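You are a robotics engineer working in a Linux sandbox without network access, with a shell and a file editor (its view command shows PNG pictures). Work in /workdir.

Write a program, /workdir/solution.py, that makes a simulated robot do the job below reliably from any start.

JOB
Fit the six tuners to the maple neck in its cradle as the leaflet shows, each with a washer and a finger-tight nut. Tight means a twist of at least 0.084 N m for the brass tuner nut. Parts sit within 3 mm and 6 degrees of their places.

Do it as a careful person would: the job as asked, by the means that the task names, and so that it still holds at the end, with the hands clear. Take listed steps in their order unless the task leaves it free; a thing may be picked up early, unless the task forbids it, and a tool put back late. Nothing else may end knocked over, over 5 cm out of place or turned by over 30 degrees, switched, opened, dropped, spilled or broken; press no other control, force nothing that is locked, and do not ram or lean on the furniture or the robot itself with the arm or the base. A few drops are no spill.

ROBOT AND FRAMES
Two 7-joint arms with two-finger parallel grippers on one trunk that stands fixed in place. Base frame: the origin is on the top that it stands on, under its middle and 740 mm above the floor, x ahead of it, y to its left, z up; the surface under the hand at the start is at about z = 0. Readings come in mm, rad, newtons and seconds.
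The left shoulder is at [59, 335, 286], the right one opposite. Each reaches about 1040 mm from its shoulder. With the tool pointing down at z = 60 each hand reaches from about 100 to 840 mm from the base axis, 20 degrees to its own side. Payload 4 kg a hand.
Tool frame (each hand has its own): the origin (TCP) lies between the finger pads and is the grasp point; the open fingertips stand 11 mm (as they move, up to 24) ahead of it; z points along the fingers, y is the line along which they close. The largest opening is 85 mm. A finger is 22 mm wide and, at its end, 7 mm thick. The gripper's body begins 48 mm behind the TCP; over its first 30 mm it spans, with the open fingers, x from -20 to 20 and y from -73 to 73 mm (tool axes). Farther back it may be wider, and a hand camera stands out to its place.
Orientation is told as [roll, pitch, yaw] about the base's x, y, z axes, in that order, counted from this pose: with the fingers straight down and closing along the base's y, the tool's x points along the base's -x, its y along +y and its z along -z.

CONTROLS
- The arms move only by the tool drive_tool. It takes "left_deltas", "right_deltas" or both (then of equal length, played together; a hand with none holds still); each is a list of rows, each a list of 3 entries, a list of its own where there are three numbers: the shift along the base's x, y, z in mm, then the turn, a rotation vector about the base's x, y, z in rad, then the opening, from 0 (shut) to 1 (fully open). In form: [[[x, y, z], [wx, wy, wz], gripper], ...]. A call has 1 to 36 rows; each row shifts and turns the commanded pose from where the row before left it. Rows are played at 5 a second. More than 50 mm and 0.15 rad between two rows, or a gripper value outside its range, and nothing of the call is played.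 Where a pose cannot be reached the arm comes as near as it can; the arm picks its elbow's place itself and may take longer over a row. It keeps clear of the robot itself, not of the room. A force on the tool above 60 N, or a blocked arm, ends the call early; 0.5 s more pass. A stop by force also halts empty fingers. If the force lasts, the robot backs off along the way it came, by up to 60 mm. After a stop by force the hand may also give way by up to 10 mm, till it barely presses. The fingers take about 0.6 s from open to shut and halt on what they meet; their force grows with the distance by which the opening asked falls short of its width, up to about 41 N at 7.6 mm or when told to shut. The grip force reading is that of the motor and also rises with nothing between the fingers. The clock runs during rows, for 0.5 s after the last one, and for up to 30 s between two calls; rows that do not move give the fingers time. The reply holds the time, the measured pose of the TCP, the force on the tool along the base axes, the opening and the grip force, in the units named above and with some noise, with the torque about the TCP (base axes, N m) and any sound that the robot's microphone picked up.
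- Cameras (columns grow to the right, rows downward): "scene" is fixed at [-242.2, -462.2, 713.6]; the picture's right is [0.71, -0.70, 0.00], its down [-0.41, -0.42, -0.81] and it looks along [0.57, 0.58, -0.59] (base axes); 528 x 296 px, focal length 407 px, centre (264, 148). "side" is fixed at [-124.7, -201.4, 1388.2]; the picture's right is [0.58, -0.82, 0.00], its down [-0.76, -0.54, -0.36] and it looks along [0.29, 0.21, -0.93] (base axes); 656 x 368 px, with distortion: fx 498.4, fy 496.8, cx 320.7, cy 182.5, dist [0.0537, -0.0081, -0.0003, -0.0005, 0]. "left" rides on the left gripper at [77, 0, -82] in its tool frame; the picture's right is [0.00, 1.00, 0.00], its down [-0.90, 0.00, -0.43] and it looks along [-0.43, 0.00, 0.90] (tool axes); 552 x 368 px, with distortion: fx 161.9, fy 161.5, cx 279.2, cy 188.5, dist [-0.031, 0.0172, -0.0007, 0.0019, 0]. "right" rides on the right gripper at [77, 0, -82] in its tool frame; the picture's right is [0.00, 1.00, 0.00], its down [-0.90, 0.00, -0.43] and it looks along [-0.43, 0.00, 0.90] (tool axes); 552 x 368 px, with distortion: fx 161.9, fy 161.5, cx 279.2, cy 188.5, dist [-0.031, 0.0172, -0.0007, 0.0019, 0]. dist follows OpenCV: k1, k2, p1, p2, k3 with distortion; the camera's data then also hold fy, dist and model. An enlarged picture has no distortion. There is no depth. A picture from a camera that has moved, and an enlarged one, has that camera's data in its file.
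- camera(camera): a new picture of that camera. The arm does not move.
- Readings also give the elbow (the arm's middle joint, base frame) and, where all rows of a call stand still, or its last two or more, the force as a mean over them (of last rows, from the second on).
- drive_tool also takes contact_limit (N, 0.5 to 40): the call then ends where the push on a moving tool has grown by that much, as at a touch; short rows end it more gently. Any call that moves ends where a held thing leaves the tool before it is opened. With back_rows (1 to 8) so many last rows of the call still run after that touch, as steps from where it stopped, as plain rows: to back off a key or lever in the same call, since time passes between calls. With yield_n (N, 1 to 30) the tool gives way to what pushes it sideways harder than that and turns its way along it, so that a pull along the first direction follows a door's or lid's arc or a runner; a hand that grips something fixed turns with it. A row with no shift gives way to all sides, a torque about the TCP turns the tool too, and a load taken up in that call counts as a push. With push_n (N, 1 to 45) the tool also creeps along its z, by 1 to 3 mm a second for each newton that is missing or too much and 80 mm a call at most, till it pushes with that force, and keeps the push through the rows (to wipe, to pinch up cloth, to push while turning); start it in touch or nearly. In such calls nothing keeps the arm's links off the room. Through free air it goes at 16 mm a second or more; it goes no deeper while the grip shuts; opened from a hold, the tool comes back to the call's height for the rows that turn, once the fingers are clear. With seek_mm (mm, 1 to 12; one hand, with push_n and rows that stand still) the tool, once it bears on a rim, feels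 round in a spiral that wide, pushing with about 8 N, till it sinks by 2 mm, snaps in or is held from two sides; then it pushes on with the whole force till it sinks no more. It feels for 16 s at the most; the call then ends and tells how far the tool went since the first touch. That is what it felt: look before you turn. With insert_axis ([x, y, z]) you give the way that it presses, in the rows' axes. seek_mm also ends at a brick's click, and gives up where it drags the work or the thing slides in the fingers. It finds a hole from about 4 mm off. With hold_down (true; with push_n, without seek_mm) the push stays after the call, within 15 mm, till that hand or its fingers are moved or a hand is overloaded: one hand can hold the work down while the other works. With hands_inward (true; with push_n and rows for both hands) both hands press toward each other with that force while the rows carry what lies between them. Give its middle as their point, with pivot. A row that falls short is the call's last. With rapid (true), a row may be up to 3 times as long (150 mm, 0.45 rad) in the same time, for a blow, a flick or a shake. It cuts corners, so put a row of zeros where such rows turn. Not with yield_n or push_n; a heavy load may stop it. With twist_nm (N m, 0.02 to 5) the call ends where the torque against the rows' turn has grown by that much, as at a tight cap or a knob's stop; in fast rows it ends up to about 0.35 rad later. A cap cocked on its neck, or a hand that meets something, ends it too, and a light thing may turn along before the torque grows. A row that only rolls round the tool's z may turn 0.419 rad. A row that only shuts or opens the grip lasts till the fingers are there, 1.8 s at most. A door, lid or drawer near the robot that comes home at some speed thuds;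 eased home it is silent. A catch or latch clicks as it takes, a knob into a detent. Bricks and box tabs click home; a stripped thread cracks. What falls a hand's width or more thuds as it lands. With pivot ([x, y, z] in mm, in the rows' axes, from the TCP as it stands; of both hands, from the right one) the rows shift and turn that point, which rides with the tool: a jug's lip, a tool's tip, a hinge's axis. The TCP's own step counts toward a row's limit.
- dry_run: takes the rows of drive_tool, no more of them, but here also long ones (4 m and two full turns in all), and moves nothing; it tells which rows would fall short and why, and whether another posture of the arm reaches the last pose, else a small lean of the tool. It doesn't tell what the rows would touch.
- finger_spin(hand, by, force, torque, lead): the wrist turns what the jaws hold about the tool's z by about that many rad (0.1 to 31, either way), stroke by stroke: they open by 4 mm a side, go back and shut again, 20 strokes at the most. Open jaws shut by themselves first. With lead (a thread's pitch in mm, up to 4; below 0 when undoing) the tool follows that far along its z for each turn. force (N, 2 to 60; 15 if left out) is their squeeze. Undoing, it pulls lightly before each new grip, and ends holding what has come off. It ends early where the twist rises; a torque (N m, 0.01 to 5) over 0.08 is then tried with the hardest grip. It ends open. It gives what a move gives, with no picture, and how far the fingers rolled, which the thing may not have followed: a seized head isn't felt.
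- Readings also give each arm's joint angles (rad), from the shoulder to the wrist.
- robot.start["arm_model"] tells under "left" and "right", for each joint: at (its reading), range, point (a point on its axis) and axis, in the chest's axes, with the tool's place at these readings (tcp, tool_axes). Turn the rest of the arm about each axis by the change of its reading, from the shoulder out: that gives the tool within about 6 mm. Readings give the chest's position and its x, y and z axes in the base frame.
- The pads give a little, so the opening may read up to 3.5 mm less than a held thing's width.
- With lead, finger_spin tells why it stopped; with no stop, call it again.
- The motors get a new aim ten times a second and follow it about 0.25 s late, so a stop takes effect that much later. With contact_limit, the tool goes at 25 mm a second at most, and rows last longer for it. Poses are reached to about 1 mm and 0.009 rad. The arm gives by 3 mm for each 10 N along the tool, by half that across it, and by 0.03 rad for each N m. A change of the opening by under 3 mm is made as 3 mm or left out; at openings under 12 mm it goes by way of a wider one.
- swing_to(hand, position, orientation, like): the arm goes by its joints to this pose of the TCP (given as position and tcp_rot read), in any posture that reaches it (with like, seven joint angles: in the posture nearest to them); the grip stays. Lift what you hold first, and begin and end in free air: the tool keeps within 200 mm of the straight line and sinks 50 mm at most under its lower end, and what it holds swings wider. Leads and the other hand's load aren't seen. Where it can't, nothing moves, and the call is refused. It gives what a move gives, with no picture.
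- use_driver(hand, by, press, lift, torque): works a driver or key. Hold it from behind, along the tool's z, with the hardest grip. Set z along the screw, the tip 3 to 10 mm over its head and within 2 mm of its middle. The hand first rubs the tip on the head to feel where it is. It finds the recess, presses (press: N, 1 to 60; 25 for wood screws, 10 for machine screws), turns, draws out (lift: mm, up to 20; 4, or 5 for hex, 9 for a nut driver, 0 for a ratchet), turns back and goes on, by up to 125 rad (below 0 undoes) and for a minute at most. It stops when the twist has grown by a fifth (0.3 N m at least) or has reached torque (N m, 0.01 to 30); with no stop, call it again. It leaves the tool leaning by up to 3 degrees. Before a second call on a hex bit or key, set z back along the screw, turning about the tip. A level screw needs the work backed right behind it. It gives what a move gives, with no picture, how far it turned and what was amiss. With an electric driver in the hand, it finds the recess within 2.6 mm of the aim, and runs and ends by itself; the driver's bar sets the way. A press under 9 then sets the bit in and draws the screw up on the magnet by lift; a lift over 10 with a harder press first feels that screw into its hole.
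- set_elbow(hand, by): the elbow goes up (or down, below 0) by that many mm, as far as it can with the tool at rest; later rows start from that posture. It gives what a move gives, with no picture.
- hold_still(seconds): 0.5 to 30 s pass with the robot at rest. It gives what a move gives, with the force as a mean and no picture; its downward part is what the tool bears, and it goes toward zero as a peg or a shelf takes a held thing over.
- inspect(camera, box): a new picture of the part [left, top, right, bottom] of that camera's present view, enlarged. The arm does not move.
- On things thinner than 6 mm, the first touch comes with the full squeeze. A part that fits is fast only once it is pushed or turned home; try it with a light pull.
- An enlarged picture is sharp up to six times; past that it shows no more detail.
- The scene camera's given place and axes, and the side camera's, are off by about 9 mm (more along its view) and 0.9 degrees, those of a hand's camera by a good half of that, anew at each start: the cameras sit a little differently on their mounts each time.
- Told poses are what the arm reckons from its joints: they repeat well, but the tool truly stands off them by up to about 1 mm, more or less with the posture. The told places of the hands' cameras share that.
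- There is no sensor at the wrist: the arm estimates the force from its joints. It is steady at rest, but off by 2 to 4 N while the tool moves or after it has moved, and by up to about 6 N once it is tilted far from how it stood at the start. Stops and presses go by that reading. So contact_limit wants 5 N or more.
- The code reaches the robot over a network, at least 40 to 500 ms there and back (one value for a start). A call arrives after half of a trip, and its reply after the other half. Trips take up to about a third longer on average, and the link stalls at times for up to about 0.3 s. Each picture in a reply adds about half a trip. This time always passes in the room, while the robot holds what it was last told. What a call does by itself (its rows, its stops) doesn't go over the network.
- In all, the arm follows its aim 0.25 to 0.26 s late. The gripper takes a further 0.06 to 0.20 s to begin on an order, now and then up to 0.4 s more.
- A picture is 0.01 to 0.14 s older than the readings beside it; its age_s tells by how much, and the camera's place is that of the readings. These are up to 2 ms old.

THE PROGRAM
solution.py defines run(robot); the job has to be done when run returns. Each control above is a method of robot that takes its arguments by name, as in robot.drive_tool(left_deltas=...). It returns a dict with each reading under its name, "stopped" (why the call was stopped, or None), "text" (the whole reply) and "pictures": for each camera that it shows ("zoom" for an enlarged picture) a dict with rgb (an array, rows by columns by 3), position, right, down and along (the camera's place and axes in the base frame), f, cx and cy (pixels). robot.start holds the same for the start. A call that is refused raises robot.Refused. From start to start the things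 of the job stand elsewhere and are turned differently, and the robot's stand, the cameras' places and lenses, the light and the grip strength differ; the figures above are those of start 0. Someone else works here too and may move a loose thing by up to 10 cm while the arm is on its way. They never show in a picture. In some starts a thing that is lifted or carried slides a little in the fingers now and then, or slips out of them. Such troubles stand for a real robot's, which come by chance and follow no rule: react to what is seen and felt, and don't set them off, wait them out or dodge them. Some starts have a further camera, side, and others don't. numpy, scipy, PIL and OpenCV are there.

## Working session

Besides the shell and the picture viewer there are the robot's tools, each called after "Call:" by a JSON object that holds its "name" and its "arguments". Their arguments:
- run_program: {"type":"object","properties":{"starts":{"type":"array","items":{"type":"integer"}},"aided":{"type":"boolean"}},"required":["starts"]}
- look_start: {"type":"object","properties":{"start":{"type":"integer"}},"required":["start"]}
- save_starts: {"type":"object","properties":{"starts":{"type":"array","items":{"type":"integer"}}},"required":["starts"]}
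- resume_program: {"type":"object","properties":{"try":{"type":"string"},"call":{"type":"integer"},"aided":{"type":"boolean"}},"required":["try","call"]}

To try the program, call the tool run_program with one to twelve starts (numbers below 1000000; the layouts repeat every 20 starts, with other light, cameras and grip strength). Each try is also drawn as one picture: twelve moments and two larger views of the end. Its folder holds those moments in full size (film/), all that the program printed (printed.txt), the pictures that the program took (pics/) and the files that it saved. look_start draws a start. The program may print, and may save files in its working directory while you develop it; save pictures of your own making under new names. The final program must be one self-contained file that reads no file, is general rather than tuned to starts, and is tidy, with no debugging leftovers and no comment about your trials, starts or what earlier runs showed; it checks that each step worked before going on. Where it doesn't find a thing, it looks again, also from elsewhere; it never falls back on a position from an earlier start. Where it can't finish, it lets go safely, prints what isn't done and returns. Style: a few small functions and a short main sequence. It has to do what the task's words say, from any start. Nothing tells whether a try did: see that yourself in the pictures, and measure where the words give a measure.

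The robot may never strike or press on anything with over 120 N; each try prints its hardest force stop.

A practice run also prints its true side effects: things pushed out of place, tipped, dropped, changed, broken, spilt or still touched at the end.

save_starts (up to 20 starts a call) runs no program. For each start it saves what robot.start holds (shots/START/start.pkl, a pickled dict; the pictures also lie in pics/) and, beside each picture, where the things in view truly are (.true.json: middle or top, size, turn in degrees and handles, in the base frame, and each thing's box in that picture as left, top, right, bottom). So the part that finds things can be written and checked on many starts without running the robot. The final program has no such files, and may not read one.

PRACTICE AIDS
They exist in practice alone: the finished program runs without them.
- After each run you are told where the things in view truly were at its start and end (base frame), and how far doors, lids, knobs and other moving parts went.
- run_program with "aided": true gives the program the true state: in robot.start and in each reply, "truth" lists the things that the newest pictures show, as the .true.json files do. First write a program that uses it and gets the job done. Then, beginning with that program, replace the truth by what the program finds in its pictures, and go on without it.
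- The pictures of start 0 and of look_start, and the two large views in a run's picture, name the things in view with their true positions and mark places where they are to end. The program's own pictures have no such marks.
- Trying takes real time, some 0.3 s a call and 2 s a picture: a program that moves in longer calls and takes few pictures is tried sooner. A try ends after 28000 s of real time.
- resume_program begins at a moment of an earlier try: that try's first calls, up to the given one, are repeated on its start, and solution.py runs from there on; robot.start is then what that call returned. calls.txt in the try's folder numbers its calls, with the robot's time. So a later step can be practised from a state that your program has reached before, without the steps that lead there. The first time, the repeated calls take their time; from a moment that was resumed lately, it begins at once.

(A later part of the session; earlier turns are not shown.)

```bash
cd /workdir; ls; wc -l src/*.py; cat dev/drop.py; cat dev/hooks.py | head -120
```

```text
dev
pics
runs
shots
solution.py
src
src_028
src_034
src_039
src_043
src_044
src_045
src_047
src_048
start0
view
   60 src/a_head.py
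  195 src/b_shapes.py
  128 src/c_vision.py
  267 src/d_arm.py
  177 src/e_bench.py
  138 src/f_find.py
  253 src/g_tuners.py
  169 src/h_neck.py
  170 src/i_rings.py
  257 src/j_strays.py
  112 src/k_tighten.py
   26 src/m_main.py
 1952 total
# lets some rings fall on purpose on their way to the post
DROPS={'washer':[1,0,0,1,0,0],'nut':[0,1,0,1,0,0]}; _put=put_ring; FRESH=[True]
_ready=make_ready
def make_ready(bench,kind,ring,empty):
    FRESH[0]=False; return _ready(bench,kind,ring,empty)
_sp=fit_spares
def fit_spares(*a): FRESH[0]=True; return _sp(*a)
def truth(b,name): 
    return [(d['centre'],d['tilt']) for d in b.readings.get('truth',[]) if name in d['name'] and 'tuner' in d['name']]
def put_ring(arm,kind,held,goal,landmark):
    b=arm.bench
    if FRESH[0] and DROPS[kind.name] and DROPS[kind.name].pop(0):
        rng=np.random.default_rng(int(b.nest[0,3]*1000)+b.robot.n)
        path=arm.way(arm.aim,moved(goal@inv(held),UP*kind.hover))[:36]
        rows=arm.rows(path); k=rng.integers(1,len(rows)); rows=rows[:k+3]
        for r in rows[k:]: r[2]=40/85
        b.readings=b.robot.drive_tool(**{arm.side+'_deltas':rows}); arm.opening=40; arm.aim=arm.pose
        raise Trouble('dropped on purpose at %s'%place(inv(b.nest),path[k][:3,3]).round())
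    _put(arm,kind,held,goal,landmark)
_stray=find_stray
def find_stray(b,kind,near,spares):
    save(b,'lost%d'%b.robot.n); r=_stray(b,kind,near,spares); print('stray',place(inv(b.nest),r[:3,3])[:2].round(),r[:3,3],[t for t in truth(b,kind.name) if norm(np.subtract(t[0],r[:3,3])[:2])<15]); return r
_hunt=hunt
def hunt(b,*a):
    b.looks=b.looks[:1]; return _hunt(b,*a)
_succ=succeeds; NF=[0]
def succeeds(step,b,*a):
    if NF[0]>9 or (b.nest is not None and not b.looks): raise RuntimeError('enough')
    r=_succ(step,b,*a); NF[0]+=not r; return r
def tighten_nuts(b): pass
# ---- dev hooks
import pickle, time, sys
import warnings; warnings.simplefilter('ignore')
np.set_printoptions(precision=2,suppress=True,linewidth=170)
LOG=[]; T0=time.time()
def six(T):
    r,p,y=Rotation.from_matrix(T[:3,:3]).as_euler('xyz')/DEG
    return np.r_[T[:3,3],y,p,r]
def tsix(T): return six(T@FLIP)
class Spy:
    def __init__(s,robot): s.r=robot; s.start=robot.start; s.Refused=robot.Refused; s.n=0; s.calls=[]
    def __getattr__(s,name):
        def call(**kw):
            s.n+=1
            try: r=getattr(s.r,name)(**kw)
            except s.Refused as e: print(f'#{s.n} {name} REFUSED',e); raise
            s.calls.append((name,kw,{a:b for a,b in r.items() if a!='pictures'}))
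            extra=[l for l in r['text'].split('\n') if not l.startswith(('left_','right_','chest','t:','left joints','right joints'))]
            if name=='dry_run':
                if 'every row' not in r['text']: print(f'#{s.n} dry',r['text'].split('(row')[-1][:60])
            elif name!='inspect' and (VERBOSE or any('changed by as much' not in e for e in extra)):
                hs=[h for h in('left','right') if h+'_deltas' in kw or kw.get('hand')==h] or ['left','right']
                print(f'#{s.n} {name}',{k:(len(v) if 'deltas' in k else v) for k,v in kw.items()},'t',r.get('t'),*[(h[0],r[h+'_position'],r[h+'_tcp_rot'],'F',r[h+'_force'],'T',r[h+'_torque'],'w',r[h+'_gripper_width'],r[h+'_finger_force']) for h in hs if h+'_position' in r],[e.replace('the force on the tool changed by as much as was asked','contact').split('; the commanded')[0] for e in extra])
            return r
        return call
VERBOSE=False
_view=Arm.view
def _v(self,point,size):
    v=_view(self,point,size); v.n=self.bench.robot.n; v.tool=self.pose; v.width=self.width; v.fits=[]
    LOG.append(dict(n=v.n,jpg=cv2.imencode('.png',np.round(np.exp(v.image)-20).astype('u1'))[1],camera=v.camera,f=v.focal,cx=v.centre[0]+.5,cy=v.centre[1]+.5,free=np.packbits(v.free,1),tool=v.tool,width=v.width,fits=v.fits)); return v
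Arm.view=_v
_fit=fit
def fit(views,shape,start,spread,*a,**k):
    s=_fit(views,shape,start,spread,*a,**k)
    for view in views:
      if hasattr(view,'fits') and s.score>.2*(len(view.fits)>3): view.fits.append((s.score,s.pose,shape(view.eye(s.pose)).astype('f4'),shape.__qualname__.split('.')[0],start))
    return s
def dump(spy):
    out=LOG
    pickle.dump(out,open('views.pkl','wb'))
    pickle.dump([(n,k,{a:b for a,b in r.items() if a!='pictures'}) for n,k,r in spy.calls],open('calls.pkl','wb'))
main=run
def run(robot):
    import sys,io
    spy=Spy(robot); t=time.time(); OUT=sys.stdout; sys.stdout=BUF=io.StringIO()
    try: main(spy)
    except Exception:
        import traceback; print(' | '.join(l.strip().split(', in ')[-1] for l in traceback.format_exc().split('\n') if l.startswith('  File') or l[:1].strip()))
    dump(spy); sys.stdout=OUT; txt=BUF.getvalue(); open('log.txt','w').write(txt); print(*[l[:110] for l in txt.split("\n") if l[:2] in("Se","No","Al","Tr") and "purpose" not in l][-3:],sep='\n'); import resource; print('real',round(time.time()-t),'calls',spy.n,'MB',resource.getrusage(0).ru_maxrss//1024)
import base64
def save(b,name):
    b.robot.hold_still(seconds=.5)
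    st=dict(call=b.robot.n+BASE,nest=b.nest,neck=b.neck,rack=b.rack,seated=b.seated,leaflet=b.leaflet,extra=getattr(b,'extra',None),
        loose=[(t.score,t.pose,SIDES[t.shape]) for t in b.loose],
        arms=[dict(side=a.side,model=a.model,joints=a.joints,home=a.home,shoulder=a.shoulder,mount=a.mount,aim=a.aim,opening=a.opening,outward=a.outward,lens={k:(v.shape if k=='rgb' else v) for k,v in a.lens.items()}) for a in b.arms])
    pickle.dump(st,open(f'state_{name}.pkl','wb')); print('saved',name,'call',st['call']); open('log.txt','w').write(sys.stdout.getvalue())
BASE=0
def restore(robot):
    global BASE
    st=pickle.loads(base64.b64decode(STATE)); BASE=st['call']
    b=Bench.__new__(Bench); b.robot=robot; b.readings=robot.start
    for k in('nest','neck','rack','seated','leaflet','extra'): setattr(b,k,st[k])
    b.loose=[Sighting(s,p,TUNERS[d]) for s,p,d in st['loose']]
    arms=[]
    for d in st['arms']:
        a=Arm.__new__(Arm); a.__dict__.update(OLD[d['side']]); a.__dict__.update(d); a.bench=b; a.lens['rgb']=np.zeros(a.lens['rgb'],'u1'); arms.append(a)
    b.left,b.right=b.arms=tuple(arms); b.latest=b.left; b.tried=[]; b.table=None; b.looks=list(LOOKS)
    return b
OLD={'left': {'model': {'at': [-0.23213, 0.25918, -0.73286, 1.68704, 0.18099, 1.26519, 2.60298], 'range': [[-3.05433, 3.05433], [-2.19911, 2.19911], [-3.05433, 3.05433], [0.03491, 2.53073], [-3.05433, 3.05433], [-2.04204, 2.04204], [-3.05433, 3.05433]], 'point': [[60.0, 330.0, -128.3], [58.8, 335.2, 0.0], [109.8, 353.8, 203.4], [159.3, 360.7, 407.8], [327.0, 253.1, 346.1], [413.6, 201.1, 314.2], [413.4, 201.0, 146.8]], 'axis': [[0.0, 0.0, -1.0], [-0.23, 0.9732, 0.0], [0.2494, 0.059, 0.9666], [0.4584, 0.8721, -0.1715], [0.8184, -0.4894, -0.3013], [0.5132, 0.8582, 0.0001], [-0.0003, 0.0003, -1.0]],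 'slides': [False, False, False, False, False, False, False], 'tcp': [413.4, 201.1, 4.7], 'tool_axes': [[-1.0, 0.0004, 0.0003], [0.0004, 1.0, 0.0003], [-0.0003, 0.0003, -1.0]]}, 'joints': [[60.2, 329.8, 157.5], [59.0, 335.0, 285.8], [110.0, 353.6, 489.20000000000005], [159.5, 360.5, 693.6], [327.2, 252.9, 631.9000000000001], [413.8, 200.9, 600.0], [413.59999999999997, 200.8, 432.6]], 'home': [[-1.0, 0.0, 0.0, 413.3], [0.0, 1.0, 0.0, 201.2], [0.0, 0.0, -1.0, 290.3], [0.0, 0.0, 0.0, 1.0]]}, 'right': {'model': {'at': [0.04381, 0.39078, -0.66567, 1.47079, 0.24278, 1.3631, 2.41903], 'range': [[-3.05433, 3.05433], [-2.19911, 2.19911], [-3.05433, 3.05433], [0.03491, 2.53073], [-3.05433, 3.05433], [-2.04204, 2.04204], [-3.05433, 3.05433]], 'point': [[60.0, -330.0, -128.3], [60.2, -335.4, 0.0], [140.6, -338.2, 194.6], [216.8, -329.9, 390.6], [365.9, -190.1, 349.2], [443.5, -121.4, 327.4], [443.5, -121.2, 159.9]], 'axis': [[0.0, 0.0, 1.0], [-0.0438, 0.999, 0.0], [-0.3806, -0.0167, -0.9246], [-0.6049, 0.7607, 0.2353], [-0.734, -0.6473, 0.2058], [-0.6614, 0.75, 0.0], [-0.0002, -0.0002, 1.0]], 'slides': [False, False, False, False, False, False, False], 'tcp': [443.5, -121.2, 17.9], 'tool_axes': [[-1.0, -0.0001, -0.0002], [-0.0001, 1.0, 0.0002], [0.0002, 0.0002, -1.0]]}, 'joints': [[60.2, -330.2, 157.5], [60.400000000000006, -335.59999999999997, 285.8], [140.79999999999998, -338.4, 480.4], [217.0, -330.09999999999997, 676.4000000000001], [366.09999999999997, -190.29999999999998, 635.0], [443.7, -121.60000000000001, 613.2], [443.7, -121.4, 445.70000000000005]], 'home': [[-1.0, 0.0, 0.0, 443.6], [0.0, 1.0, 0.0, -121.1], [0.0, 0.0, -1.0, 303.6], [0.0, 0.0, 0.0, 1.0]]}}
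for _d in OLD.values(): _d['joints']=np.array(_d['joints']); _d['home']=np.array(_d['home'])
```

```bash
cd /workdir; cat src/i_rings.py
```

```text
# ---------------------------------------------------------------- washers and nuts

TILTS = np.array([0, 4, -4, 8, -8, 12, -12, 16, -16, 21, -21]) * DEG
POST = 19.5  # how far a post stands out of the headstock
IN_FINGERS = np.array([2, 1, .3, .03, .01, .003])
ON_POST = np.array([.5, .5, 1, .2, 0, 0])
# Heights are those of the top face. A ring is let go at release above the headstock and slides on toward seat.
# With a score of least it counts as seen there. give tells how far it may be off in the fingers.
Kind = namedtuple('Kind', 'name shape size thickness peg seat release least give grips')
WASHERS = Kind('washer', washer_shape, size=16, thickness=1.6, peg=-21, seat=1.6, release=5.4, least=.3,
               give=IN_FINGERS, grips=[tool((0, 0, -4.5), h, tilt, 16) for h in HEADINGS[::4] for tilt in TILTS])
NUTS = Kind('nut', nut_shape, size=13, thickness=6, peg=21, seat=7.6, release=14, least=.36,
            give=IN_FINGERS, grips=[tool((0, 0, -5.5), h, tilt, 13) for h in HEADINGS[::4] for tilt in TILTS])
JUTTING = WASHERS._replace(  # a washer that juts over a corner, with its x pointing inward
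    release=9, grips=[pose(1, 0, -1.6, 0, tilt * DEG) @ tool((-11, 0, -4.4), heading, 0, 16)
                      for tilt in range(0, 25, 6) for heading in (np.pi, 0)])


def pegs(bench, kind):
    return [bench.rack @ pose(kind.peg, y, kind.thickness - WASHERS.thickness) for y in range(-100, 101, 40)]


def foot_of(neck, hole):
    """The place where a post leaves the headstock."""
    return pose(*place(neck, (*hole, 0)))


def goals_at(bench, kind, hole):
    return [foot_of(bench.neck, hole) @ pose(0, 0, kind.release, heading) for heading in HEADINGS]


def posts_shift(bench, view):
    """How far off their known places a picture shows the posts; not at all if it does not show them."""
    seen = find(view, posts_shape, [bench.neck], 4)
    print('   neck %.2f' % seen.score, six(inv(bench.neck) @ seen.pose)[:3])  #D
    return (seen.pose - bench.neck)[:3, 3] * (seen.score > .25)


def sight_on_post(arm, kind, hole):
    """A look at the washer or nut on a post; gives the match, and how far it is above its seat."""
    view = arm.view(place(arm.bench.neck, (*hole, 8)), 90)
    foot = moved(foot_of(arm.bench.neck, hole), posts_shift(arm.bench, view))
    heights, turns = ((0, 2.5, 5, 7.5), (0, 20, 40)) if kind.name == 'nut' else ((0, 4, 8), (0,))
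    seen = max((fit([view], kind.shape, foot @ pose(0, 0, kind.seat + z, turn * DEG), ON_POST, 1)
                for z in heights for turn in turns), key=score_of)
    print('   %s on post %.2f' % (kind.name, seen.score), six(inv(foot @ pose(z=kind.seat)) @ seen.pose)[:4], hole)  #D
    return seen, seen.pose[2, 3] - foot[2, 3] - kind.seat


def is_on_post(arm, kind, hole):
    return sight_on_post(arm, kind, hole)[0].score > kind.least


def look_at_post(bench, hole):
    """Brings the left hand's camera to where it has a clear view of a post."""
    arm, foot = bench.left, foot_of(bench.neck, hole)
    stands = [foot @ tool((0, 0, 30), heading, tilt) for tilt in TILTS for heading in HEADINGS]
    stand = cheapest(stands, lambda stand: abs(tilt_of(stand)) + .1 * np.cos(arm.polar(stand)[3]), arm.may_reach)
    if stand is None:
        raise Trouble('a post cannot be looked at')
    arm.opening = 40
    bench.use(arm).travel(stand)
    return arm


def take_ring(arm, kind, ring, grip):
    """Picks a washer or a nut up; gives its pose in the hand."""
    arm.bench.tried.append(ring @ grip)
    arm.opening = kind.size + 11
    arm.bench.use(arm).travel(moved(ring @ grip, UP * 22))
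    seen = find(arm.view(ring[:3, 3], 70), kind.shape, [ring], 6, ON_MAT)
    print('   pick %.2f' % seen.score, six(inv(ring) @ seen.pose)[:4])  #D
    if seen.score < .3:
        raise Trouble(f'a {kind.name} is not where it was')
    goal = seen.pose @ grip
    arm.move(moved(goal, UP * 12))
    arm.feel(goal)
    arm.grip(0)
    while kind is JUTTING and 16.3 < arm.width < 22 and norm((goal - arm.aim)[:3, 3]) < 3:  # they met the corner
        print('   corner', arm.width)  #D
        back = moved(arm.aim, (15.2 - arm.width) / 2 * ring[:3, 0])
        arm.grip(kind.size + 8)
        arm.move(back)
        arm.grip(0)
    held = inv(arm.pose) @ seen.pose
    print('   width', arm.width, six(inv(grip) @ inv(held))[:3])  #D
    if abs(arm.width - kind.size) > 3.5:
        arm.grip(kind.size + 11)
        raise Trouble(f'the fingers missed a {kind.name}')
    return held


def put_ring(arm, kind, held, goal):
    """Lowers a held washer or nut over its post to goal, and lets go."""
    clear = POST + kind.thickness + 4 - kind.release
    arm.travel(moved(goal @ inv(held), UP * (clear + 10)))
    for nudge in NUDGES[:5]:
        view = arm.view(place(goal, (0, 0, clear)), 110)
        seen = find(view, kind.shape, [arm.pose @ held], 6, kind.give)
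        print('   in hand %.2f' % seen.score, six(inv(arm.pose @ held) @ seen.pose))  #D
        if seen.score < .33:
            raise Trouble(f'a {kind.name} has slid in the fingers')
        held = inv(arm.pose) @ seen.pose
        aim = moved(goal, posts_shift(arm.bench, view)) @ pose(*nudge) @ inv(held)
        arm.move(moved(aim, UP * clear))
        short = arm.feel(aim)
        print('   short %.1f' % short)  #D
        if short < 4.5:
            arm.grip(kind.size + 8)
            arm.rise(25)
            return
        arm.move(moved(aim, UP * (clear + 10)))
    raise Trouble(f'a {kind.name} does not go over its post')


def fit_ring(bench, kind, ring, hole):
    """Takes a washer or a nut to a post; gives False if no hand can get at it."""
    chosen = plan(bench, ring, kind.grips, goals_at(bench, kind, hole))
    if chosen:
        arm, grip, goal = chosen
        print(kind.name, arm.side, tsix(grip)[3:5], tsix(ring @ grip)[3:], six(goal)[3], bench.robot.n, bench.readings['t'])  #D
        put_ring(arm, kind, take_ring(arm, kind, ring, grip), goal)
        if not is_on_post(arm, kind, hole):
            raise Trouble(f'a {kind.name} is not to be seen on its post')
    return bool(chosen)


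def sight_rack(bench, kind):
    """Finds the rack afresh; gives the pegs that carry a washer, or a nut."""
    bench.rack = find_again(bench, 'rack', board_shape, [bench.rack], 330)
    view = bench.left.view(bench.rack[:3, 3], 280)
    return [peg for peg in pegs(bench, kind) if find(view, kind.shape, turned(peg, (0, 20, -20)), 3, ON_MAT).score > .5]


def fit_spares(bench, kind, bare, near):
    """Takes what is on the pegs, or a part that has gone astray, to the bare posts, and strikes those off."""
    spares = sight_rack(bench, kind)
    print('   spares', len(spares), 'bare', len(bare))  #D
    if len(spares) < len(bare) and (kind is NUTS or not spares):  # a stray nut could be in the way of the others
        fit_stray(bench, kind, find_stray(bench, kind, near, spares), bare[0])
        bare.pop(0)
        return
    for ring, hole in list(zip(spares, bare)):
        if not fit_ring(bench, kind, ring, hole):
            raise Trouble(f'a {kind.name} is out of reach')
        bare.remove(hole)


def fit_rings(bench, kind):
    """Brings a washer, or a nut, onto each post."""
    bare, near = list(HOLES), bench.neck[:3, 3]
    for _ in range(20):
        if not succeeds(fit_spares, bench, kind, bare, near):
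            near = bench.latest.aim[:3, 3]
            bare = [hole for hole in bare if not is_on_post(look_at_post(bench, hole), kind, hole)]
        if not bare:
            return
        if not bench.looks:
            break
    raise Trouble(f'a {kind.name} cannot be brought onto its post')


def fit_washers(bench):
    fit_rings(bench, WASHERS)


def fit_nuts(bench):
    fit_rings(bench, NUTS)
```

```bash
cd /workdir; cat src/j_strays.py
```

```text
# ---------------------------------------------------------------- dropped washers and nuts
# A flat washer is too thin to be pinched, so it is first dragged till it juts over a corner of
# the top that it lies on. A top is given by its corners, counterclockwise.

Corner = namedtuple('Corner', 'pose spread')  # x points inward, and each edge is spread off x by that angle
ANY_HEIGHT = np.array([2, 2, 6, .1, 0, 0])
SLIDING = np.array([2, 2, 0, .02, 0, 0])
ASLANT = np.array([4, 4, 4, .2, .2, .2])
SLIGHTLY = np.array([.3, .3, .3, 0, 0, 0])
SHAKILY = np.array([1, 1, 1, .1, .04, .04])
FLAT = 18 * DEG  # a ring that leans more must rest on something
FINGERS = np.array([(x, y, z) for x in (-11, -4, 4, 11) for y in (-6.7, 0, 6.7) for z in (23.7, 14, 4)]
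                   + list(itertools.product((-9, 0, 9), (-14, 14), (4, -10))))  # points on the shut fingers
HOOKS = [pose(0, 0, 0, heading, 14 * DEG, roll * DEG) @ tool((-9.5, 5 * np.sign(roll), 0), 0, 0, 0)
         for heading in HEADINGS for roll in (14, -14, 25, -25)]  # a corner of the shut fingers is at the origin
HOOK_CLEAR = 74.  # with that corner so high, the fingers can open over everything


def match_rings(views, shape, guesses, spread, reach, plausible):
    """Matches for a washer or a nut. All the pictures must show it in one place, or nearly."""
    level, found = pose(*guesses[0][:3, 3]), []
    matches = search(views[0], [(shape, guess) for guess in guesses], level, reach, 30)
    for match in itertools.islice(filter(plausible, matches), 8):
        joint = fit(views, shape, match.pose, spread)
        scores = [fit([view], shape, joint.pose, SLIGHTLY, .6).score for view in views]
        found.append(joint._replace(score=np.mean(scores)))
    return list(filter(plausible, found))


def spot_rings(bench, kind, known, views, point, reach):
    """Washers, or nuts, that lie, lean or stand within reach of point, other than the known ones."""
    def shows_face(frame):
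        return views[0].eye(frame)[2] > .28 * norm(views[0].eye(frame))

    def plausible(seen):
        sight, standing = views[0].eye(seen.pose), seen.shape is standing_nut_shape
        gap = gaps_to(bench.boxes(), place(seen.pose, [(0, 0, -6 * standing)]))[0]
        new = norm(np.cross(place(inv(seen.pose), known), sight), axis=1).min() > 6 * norm(sight)
        return new and shows_face(seen.pose) and (gap > 3 if standing else lean(seen.pose) < FLAT or gap < 7)

    levels = [pose(*point[:2], z) for z in (4, 19, 40)]
    turns = range(0, 60, 15) if kind is NUTS else [0]
    slopes = [pose(0, 0, 2, heading, tilt * DEG) @ pose(yaw=turn * DEG)
              for heading in HEADINGS[::1 + (kind is NUTS)] for tilt in (35, 52, 68) for turn in turns]
    rests = [(kind.shape, turned(level, turns), ANY_HEIGHT) for level in levels]
    rests += [(kind.shape, list(filter(shows_face, level @ slopes)), ASLANT) for level in levels]
    if kind is NUTS:
        rests += [(standing_nut_shape, turned(moved(level, UP * 9), range(0, 180, 10)), ANY_HEIGHT) for level in levels]
    return distinct([seen for rest in rests for seen in match_rings(views, *rest, reach, plausible)], .55, 12)


def find_stray(bench, kind, near, spares):
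    """Looks for a washer or a nut that is not where it should be; gives its pose."""
    rings = spares if kind is NUTS else pegs(bench, NUTS)
    known = [ring[:3, 3] for ring in rings] + [place(bench.neck, (*hole, kind.seat)) for hole in HOLES]
    stray = hunt(bench, near, partial(spot_rings, bench, kind, known), 90)
    if stray.shape is kind.shape:
        return stray.pose
    faces = [side @ pose(3, 0, -6.5, 90 * DEG, 0, 90 * DEG) for side in turned(stray.pose, (0, 180))]
    return max(faces, key=lambda face: bench.gaps(place(face, [(0, 5, 15), (0, 20, 30)]), face[2, 3]).min())


def rim_grips(bench, kind, ring):
    """For each way of holding a stray ring by its rim, the firmest grip for which there is room."""
    others = [(foot_of(bench.neck, hole), (-7.5, -7.5, 0), (7.5, 7.5, kind.release)) for hole in HOLES if kind is NUTS]
    holds = [tool((x, 0, -depth), 0, 0, kind.size) for depth in (4, 2.4, 1) for x in (0, -4, 4, -7.5, 7.5)
             if depth + kind.thickness > 3]
    downhill, grips = np.arctan2(-ring[2, 1], -ring[2, 0]), []
    for heading, tilt in itertools.product(downhill + HEADINGS, np.arange(-16, 49, 8) * DEG):
        way = pose(0, 0, -kind.thickness / 2, heading, tilt)
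        if tilt < .55 * max(lean(ring), .6) and lean(ring @ way) < .35 + lean(ring) / 3:
            grips += itertools.islice((way @ hold for hold in holds
                                       if is_clear(bench, ring @ way @ hold, kind.size + 11, others)), 1)
    return grips


def rectangle(frame, low, high):
    return place(frame, [(x[0], y[1], high[2]) for x, y in ((low, low), (high, low), (high, high), (low, high))])


def inward_normals(top):
    along = np.roll(top, -1, 0) - top
    return np.cross(UP, along / norm(along, axis=1, keepdims=True))


def depth_in(top, points):
    """How far points lie inside a top's outline."""
    return (points @ inward_normals(top).T - (top * inward_normals(top)).sum(1)).min(-1)


def top_under(bench, point):
    """The headstock's face, the rack's board or the table, if a washer at point lies on that; else None."""
    if point[2] < 5.5:
        bench.table = find_table(bench) if bench.table is None else bench.table
        return bench.table
    tops = [place(bench.neck, [(x, y, 0) for x, y in HEAD]), rectangle(bench.rack, *RACK[0])]
    return next((top for top in tops if depth_in(top, point) > 0 and abs(point[2] - top[0, 2] - 2) < 3.5), None)


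def find_table(bench):
    """The table's top, as far as it belongs to this job; it is found by its near left corner."""
    guess, shape = pose(-120, bench.nest[1, 3] + 435, 0, -45 * DEG), corner_shape(45 * DEG, (2, 80))
    bench.left.opening = FULL
    for heading in LOOKS:
        view = look(bench.left, place(guess, (40, 0, 0)), 200, 330, heading)
        seen = find(view, shape, turned(guess, range(-4, 5, 2)), 90, SLIDING)
        print('   table %.2f' % seen.score, six(seen.pose))  #D
        if seen.score > .3:
            return rectangle(seen.pose @ pose(yaw=45 * DEG), (0, -3000, 0), (800, 0, 0))
    raise Trouble('the corner of the table is not to be seen')


def corners_of(bench, top, goals):
    """The corners of a top from which a jutting washer can be taken to one of the goals."""
    if top is None:
        return []
    normals, corners = inward_normals(top), []
    for point, before, after in zip(top, np.roll(normals, 1, 0), normals):
        x, y, _ = before + after
        corner = Corner(pose(*point, np.arctan2(y, x)), np.arccos(-before @ after) / 2)
        room = bench.gaps(place(corner.pose, [(-4, -15, 0), (-4, 15, 0)]), point[2] + 2).min()
        if corner.spread < 1 and room > 11.5 and any(
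                arm.may_reach(corner.pose @ pose(6) @ grip) and any(arm.may_reach(goal @ grip) for goal in goals)
                for arm in bench.arms for grip in JUTTING.grips):
            corners.append(corner)
    return corners


def route_over(bench, top, start, stops):
    """Points along a roomy way over a top, from start to one of the stops; and the number of that stop."""
    ends = np.array([start, *stops])[:, :2]
    ticks = [np.arange(low - 260, high + 260, 4) for low, high in zip(ends.min(0), ends.max(0))]
    grid = np.array(list(itertools.product(*ticks, start[2:])))
    cells = KDTree(grid[depth_in(top, grid) > 9])
    room = np.minimum(bench.gaps(cells.data + UP, start[2] + 2), depth_in(top, cells.data) + 6)
    toll = 1 + (30 / np.maximum(room - 5, .5)) ** 2
    graph = cells.sparse_distance_matrix(cells, 9.5, output_type='coo_matrix')
    graph.data *= toll[graph.row] + toll[graph.col]
    ends = cells.query(stops)[1]
    _, onward, _ = dijkstra(graph, indices=ends, min_only=True, return_predecessors=True)
    route = [cells.query(start)[1]]
    while onward[route[-1]] >= 0:
        route.append(onward[route[-1]])
    return np.array([start, *cells.data[route[1:]]]), list(ends).index(route[-1])


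def hook_for(bench, route, hooks):
    """The arm and the hook that can follow a route the farthest, and that part of the route."""
    options = []
    for hook in hooks:
        points = route[:, None] + place(hook, FINGERS)
        room = bench.gaps(points.reshape(-1, 3), route[0, 2] + 2).reshape(len(route), -1).min(1)
        for arm in bench.arms:
            hitches = (i for i, point in enumerate(route) if room[i] < .5 or not arm.may_reach(moved(hook, point)))
            part = route[:next(hitches, None)]
            if len(part) > 1:
                drawn = np.diff(part, axis=0)  # a hook holds best toward where it leans
                worth = norm(drawn, axis=1).sum() - drawn.sum(0) @ hook[:3, 2]
                options.append((worth * min(room[:len(part)].min(), 4), arm, hook, part))
    for _, arm, hook, part in sorted(options, key=lambda option: -option[0]):
        if arm.reaches(moved(hook, part[0]), then=[moved(hook, point) for point in part[1:]]):
            print('   hook', arm.side, tsix(hook)[3:], len(part), len(route), part[-1])  #D
            return arm, hook, part
    raise Trouble('a fallen part is out of reach')


def sight_flat(arm, hook, point):
    """Looks at a flat washer near point from over its hook; gives the picture and where the washer is."""
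    arm.bench.use(arm).grip(FULL)
    arm.travel(moved(hook, (*point[:2], HOOK_CLEAR)))
    view = arm.view(point, 100)
    seen = find(view, washer_shape, [pose(*point + UP * WASHERS.thickness)], 12, ON_MAT)
    print('   flat %.2f' % seen.score, seen.pose[:3, 3] - point)  #D
    if seen.score < .3:
        raise Trouble('a washer is not where it was')
    return view, seen.pose[:3, 3] - UP * WASHERS.thickness


def drag(arm, hook, route):
    """Hooks the ring at the start of a route by its hole and draws it along; gives where the hook ends."""
    arm.bench.use(arm).grip(0)
    arm.travel(moved(hook, (*route[0, :2], HOOK_CLEAR)))
    arm.drive(straight(arm.aim, moved(hook, route[0] + UP * 18), 6), contact_limit=10)
    touch = arm.feel(moved(hook, route[0] - UP * 4), 8) - 4
    stops = [moved(hook, point + UP * (touch - .8)) for point in route]  # any lower, it would draw the rack along
    arm.drive([step for a, b in zip([arm.aim] + stops, stops) for step in straight(a, b, 3)], contact_limit=15)
    end = np.r_[(arm.pose - hook)[:2, 3], route[0, 2]]
    print('   dragged %.1f' % touch, (end - route[-1])[:2], arm.reading('force'))  #D
    arm.drive(straight(arm.aim, moved(arm.aim, UP * 8), 5))
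    arm.move(moved(hook, (*end[:2], HOOK_CLEAR)))
    return end


def jut_out(bench, point, corner):
    """Draws a washer that is near a corner on, till it juts over on both sides; gives its pose."""
    width = 8 / np.tan(corner.spread)  # this far in, the corner is as wide as the washer
    arm, hook, _ = hook_for(bench, np.array([point, corner.pose[:3, 3]]), HOOKS)
    lag, spare, end = np.zeros(3), 4., None
    for _ in range(8):
        view, point = sight_flat(arm, hook, point)
        seen = find(view, corner_shape(corner.spread, (12, 34), min(point[2], 14.5)), [corner.pose], 5, SLIDING)
        inside, aside, _ = place(inv(seen.pose), point)
        print('   corner %.2f inside %.1f aside %.1f' % (seen.score, inside, aside), six(inv(corner.pose) @ seen.pose))  #D
        if seen.score < .3:
            raise Trouble('a corner is not where it was')
        if inside + abs(aside) / 3 < .86 * width and abs(aside) < 1.6:
            return seen.pose @ pose(inside, aside, WASHERS.thickness)
        if end is not None and norm(end - point) < 5.5:
            lag, spare = end - point, max(spare - 3, 0)
        goal = place(seen.pose, (.66 * width + spare, 0, 0))
        end = drag(arm, hook, np.array([point, goal]) + lag)
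        point = end - lag
    raise Trouble('a washer does not get to a corner')


def bring_to_corner(bench, point, goals):
    """Draws a flat washer, leg by leg, to a corner of the top that it lies on; gives its pose there."""
    hooks = HOOKS
    for _ in range(24):
        top = top_under(bench, point + UP * 2)
        corners = corners_of(bench, top, goals)
        if not corners:
            break
        route, index = route_over(bench, top, point, [place(corner.pose, (14, 0, 0)) for corner in corners])
        if apart(pose(*point), corners[index].pose) < 22:
            return jut_out(bench, point, corners[index])
        arm, hook, route = hook_for(bench, route[:20 if top is bench.table else 8], hooks)
        _, route[0] = sight_flat(arm, hook, point)
        _, point = sight_flat(arm, hook, drag(arm, hook, route))
        stuck = norm(point - route[0]) < 3
        hooks = [other for other in hooks if norm(turn_between(other, hook)) > .3] if stuck else HOOKS
        if depth_in(rectangle(bench.rack, *RACK[0]), point) > -20:
            sight_rack(bench, WASHERS)
    raise Trouble('a washer does not get to a corner')


def draw_clear(bench, kind, ring):
    """Draws a ring some way toward the bare mat."""
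    base = ring[2, 3] - kind.thickness * ring[2, 2] - kind.size / 2 * np.sin(lean(ring))
    start = np.r_[ring[:2, 3], base]
    route, _ = route_over(bench, rectangle(pose(*start), (-600, -600, 0), (600, 600, 0)), start,
                          bench.bare_spots(start)[:6])
    drag(*hook_for(bench, route[:7] + UP * (ring[2, 3] - 1.6 - base), HOOKS))


def fit_stray(bench, kind, ring, hole):
    """Takes a stray washer or nut to a post, or else draws it toward where there is more room."""
    top = top_under(bench, ring[:3, 3]) if kind is WASHERS and lean(ring) < FLAT else None
    goals = goals_at(bench, JUTTING, hole)
    if corners_of(bench, top, goals):
        stray, ring = JUTTING, bring_to_corner(bench, np.r_[ring[:2, 3], top[0, 2]], goals)
    else:
        stray = kind._replace(release=kind.thickness + 11, give=SHAKILY, grips=rim_grips(bench, kind, ring))
    if not fit_ring(bench, stray, ring, hole):
        draw_clear(bench, kind, ring)
        raise Trouble(f'a {kind.name} lay where it could not be gripped')
```

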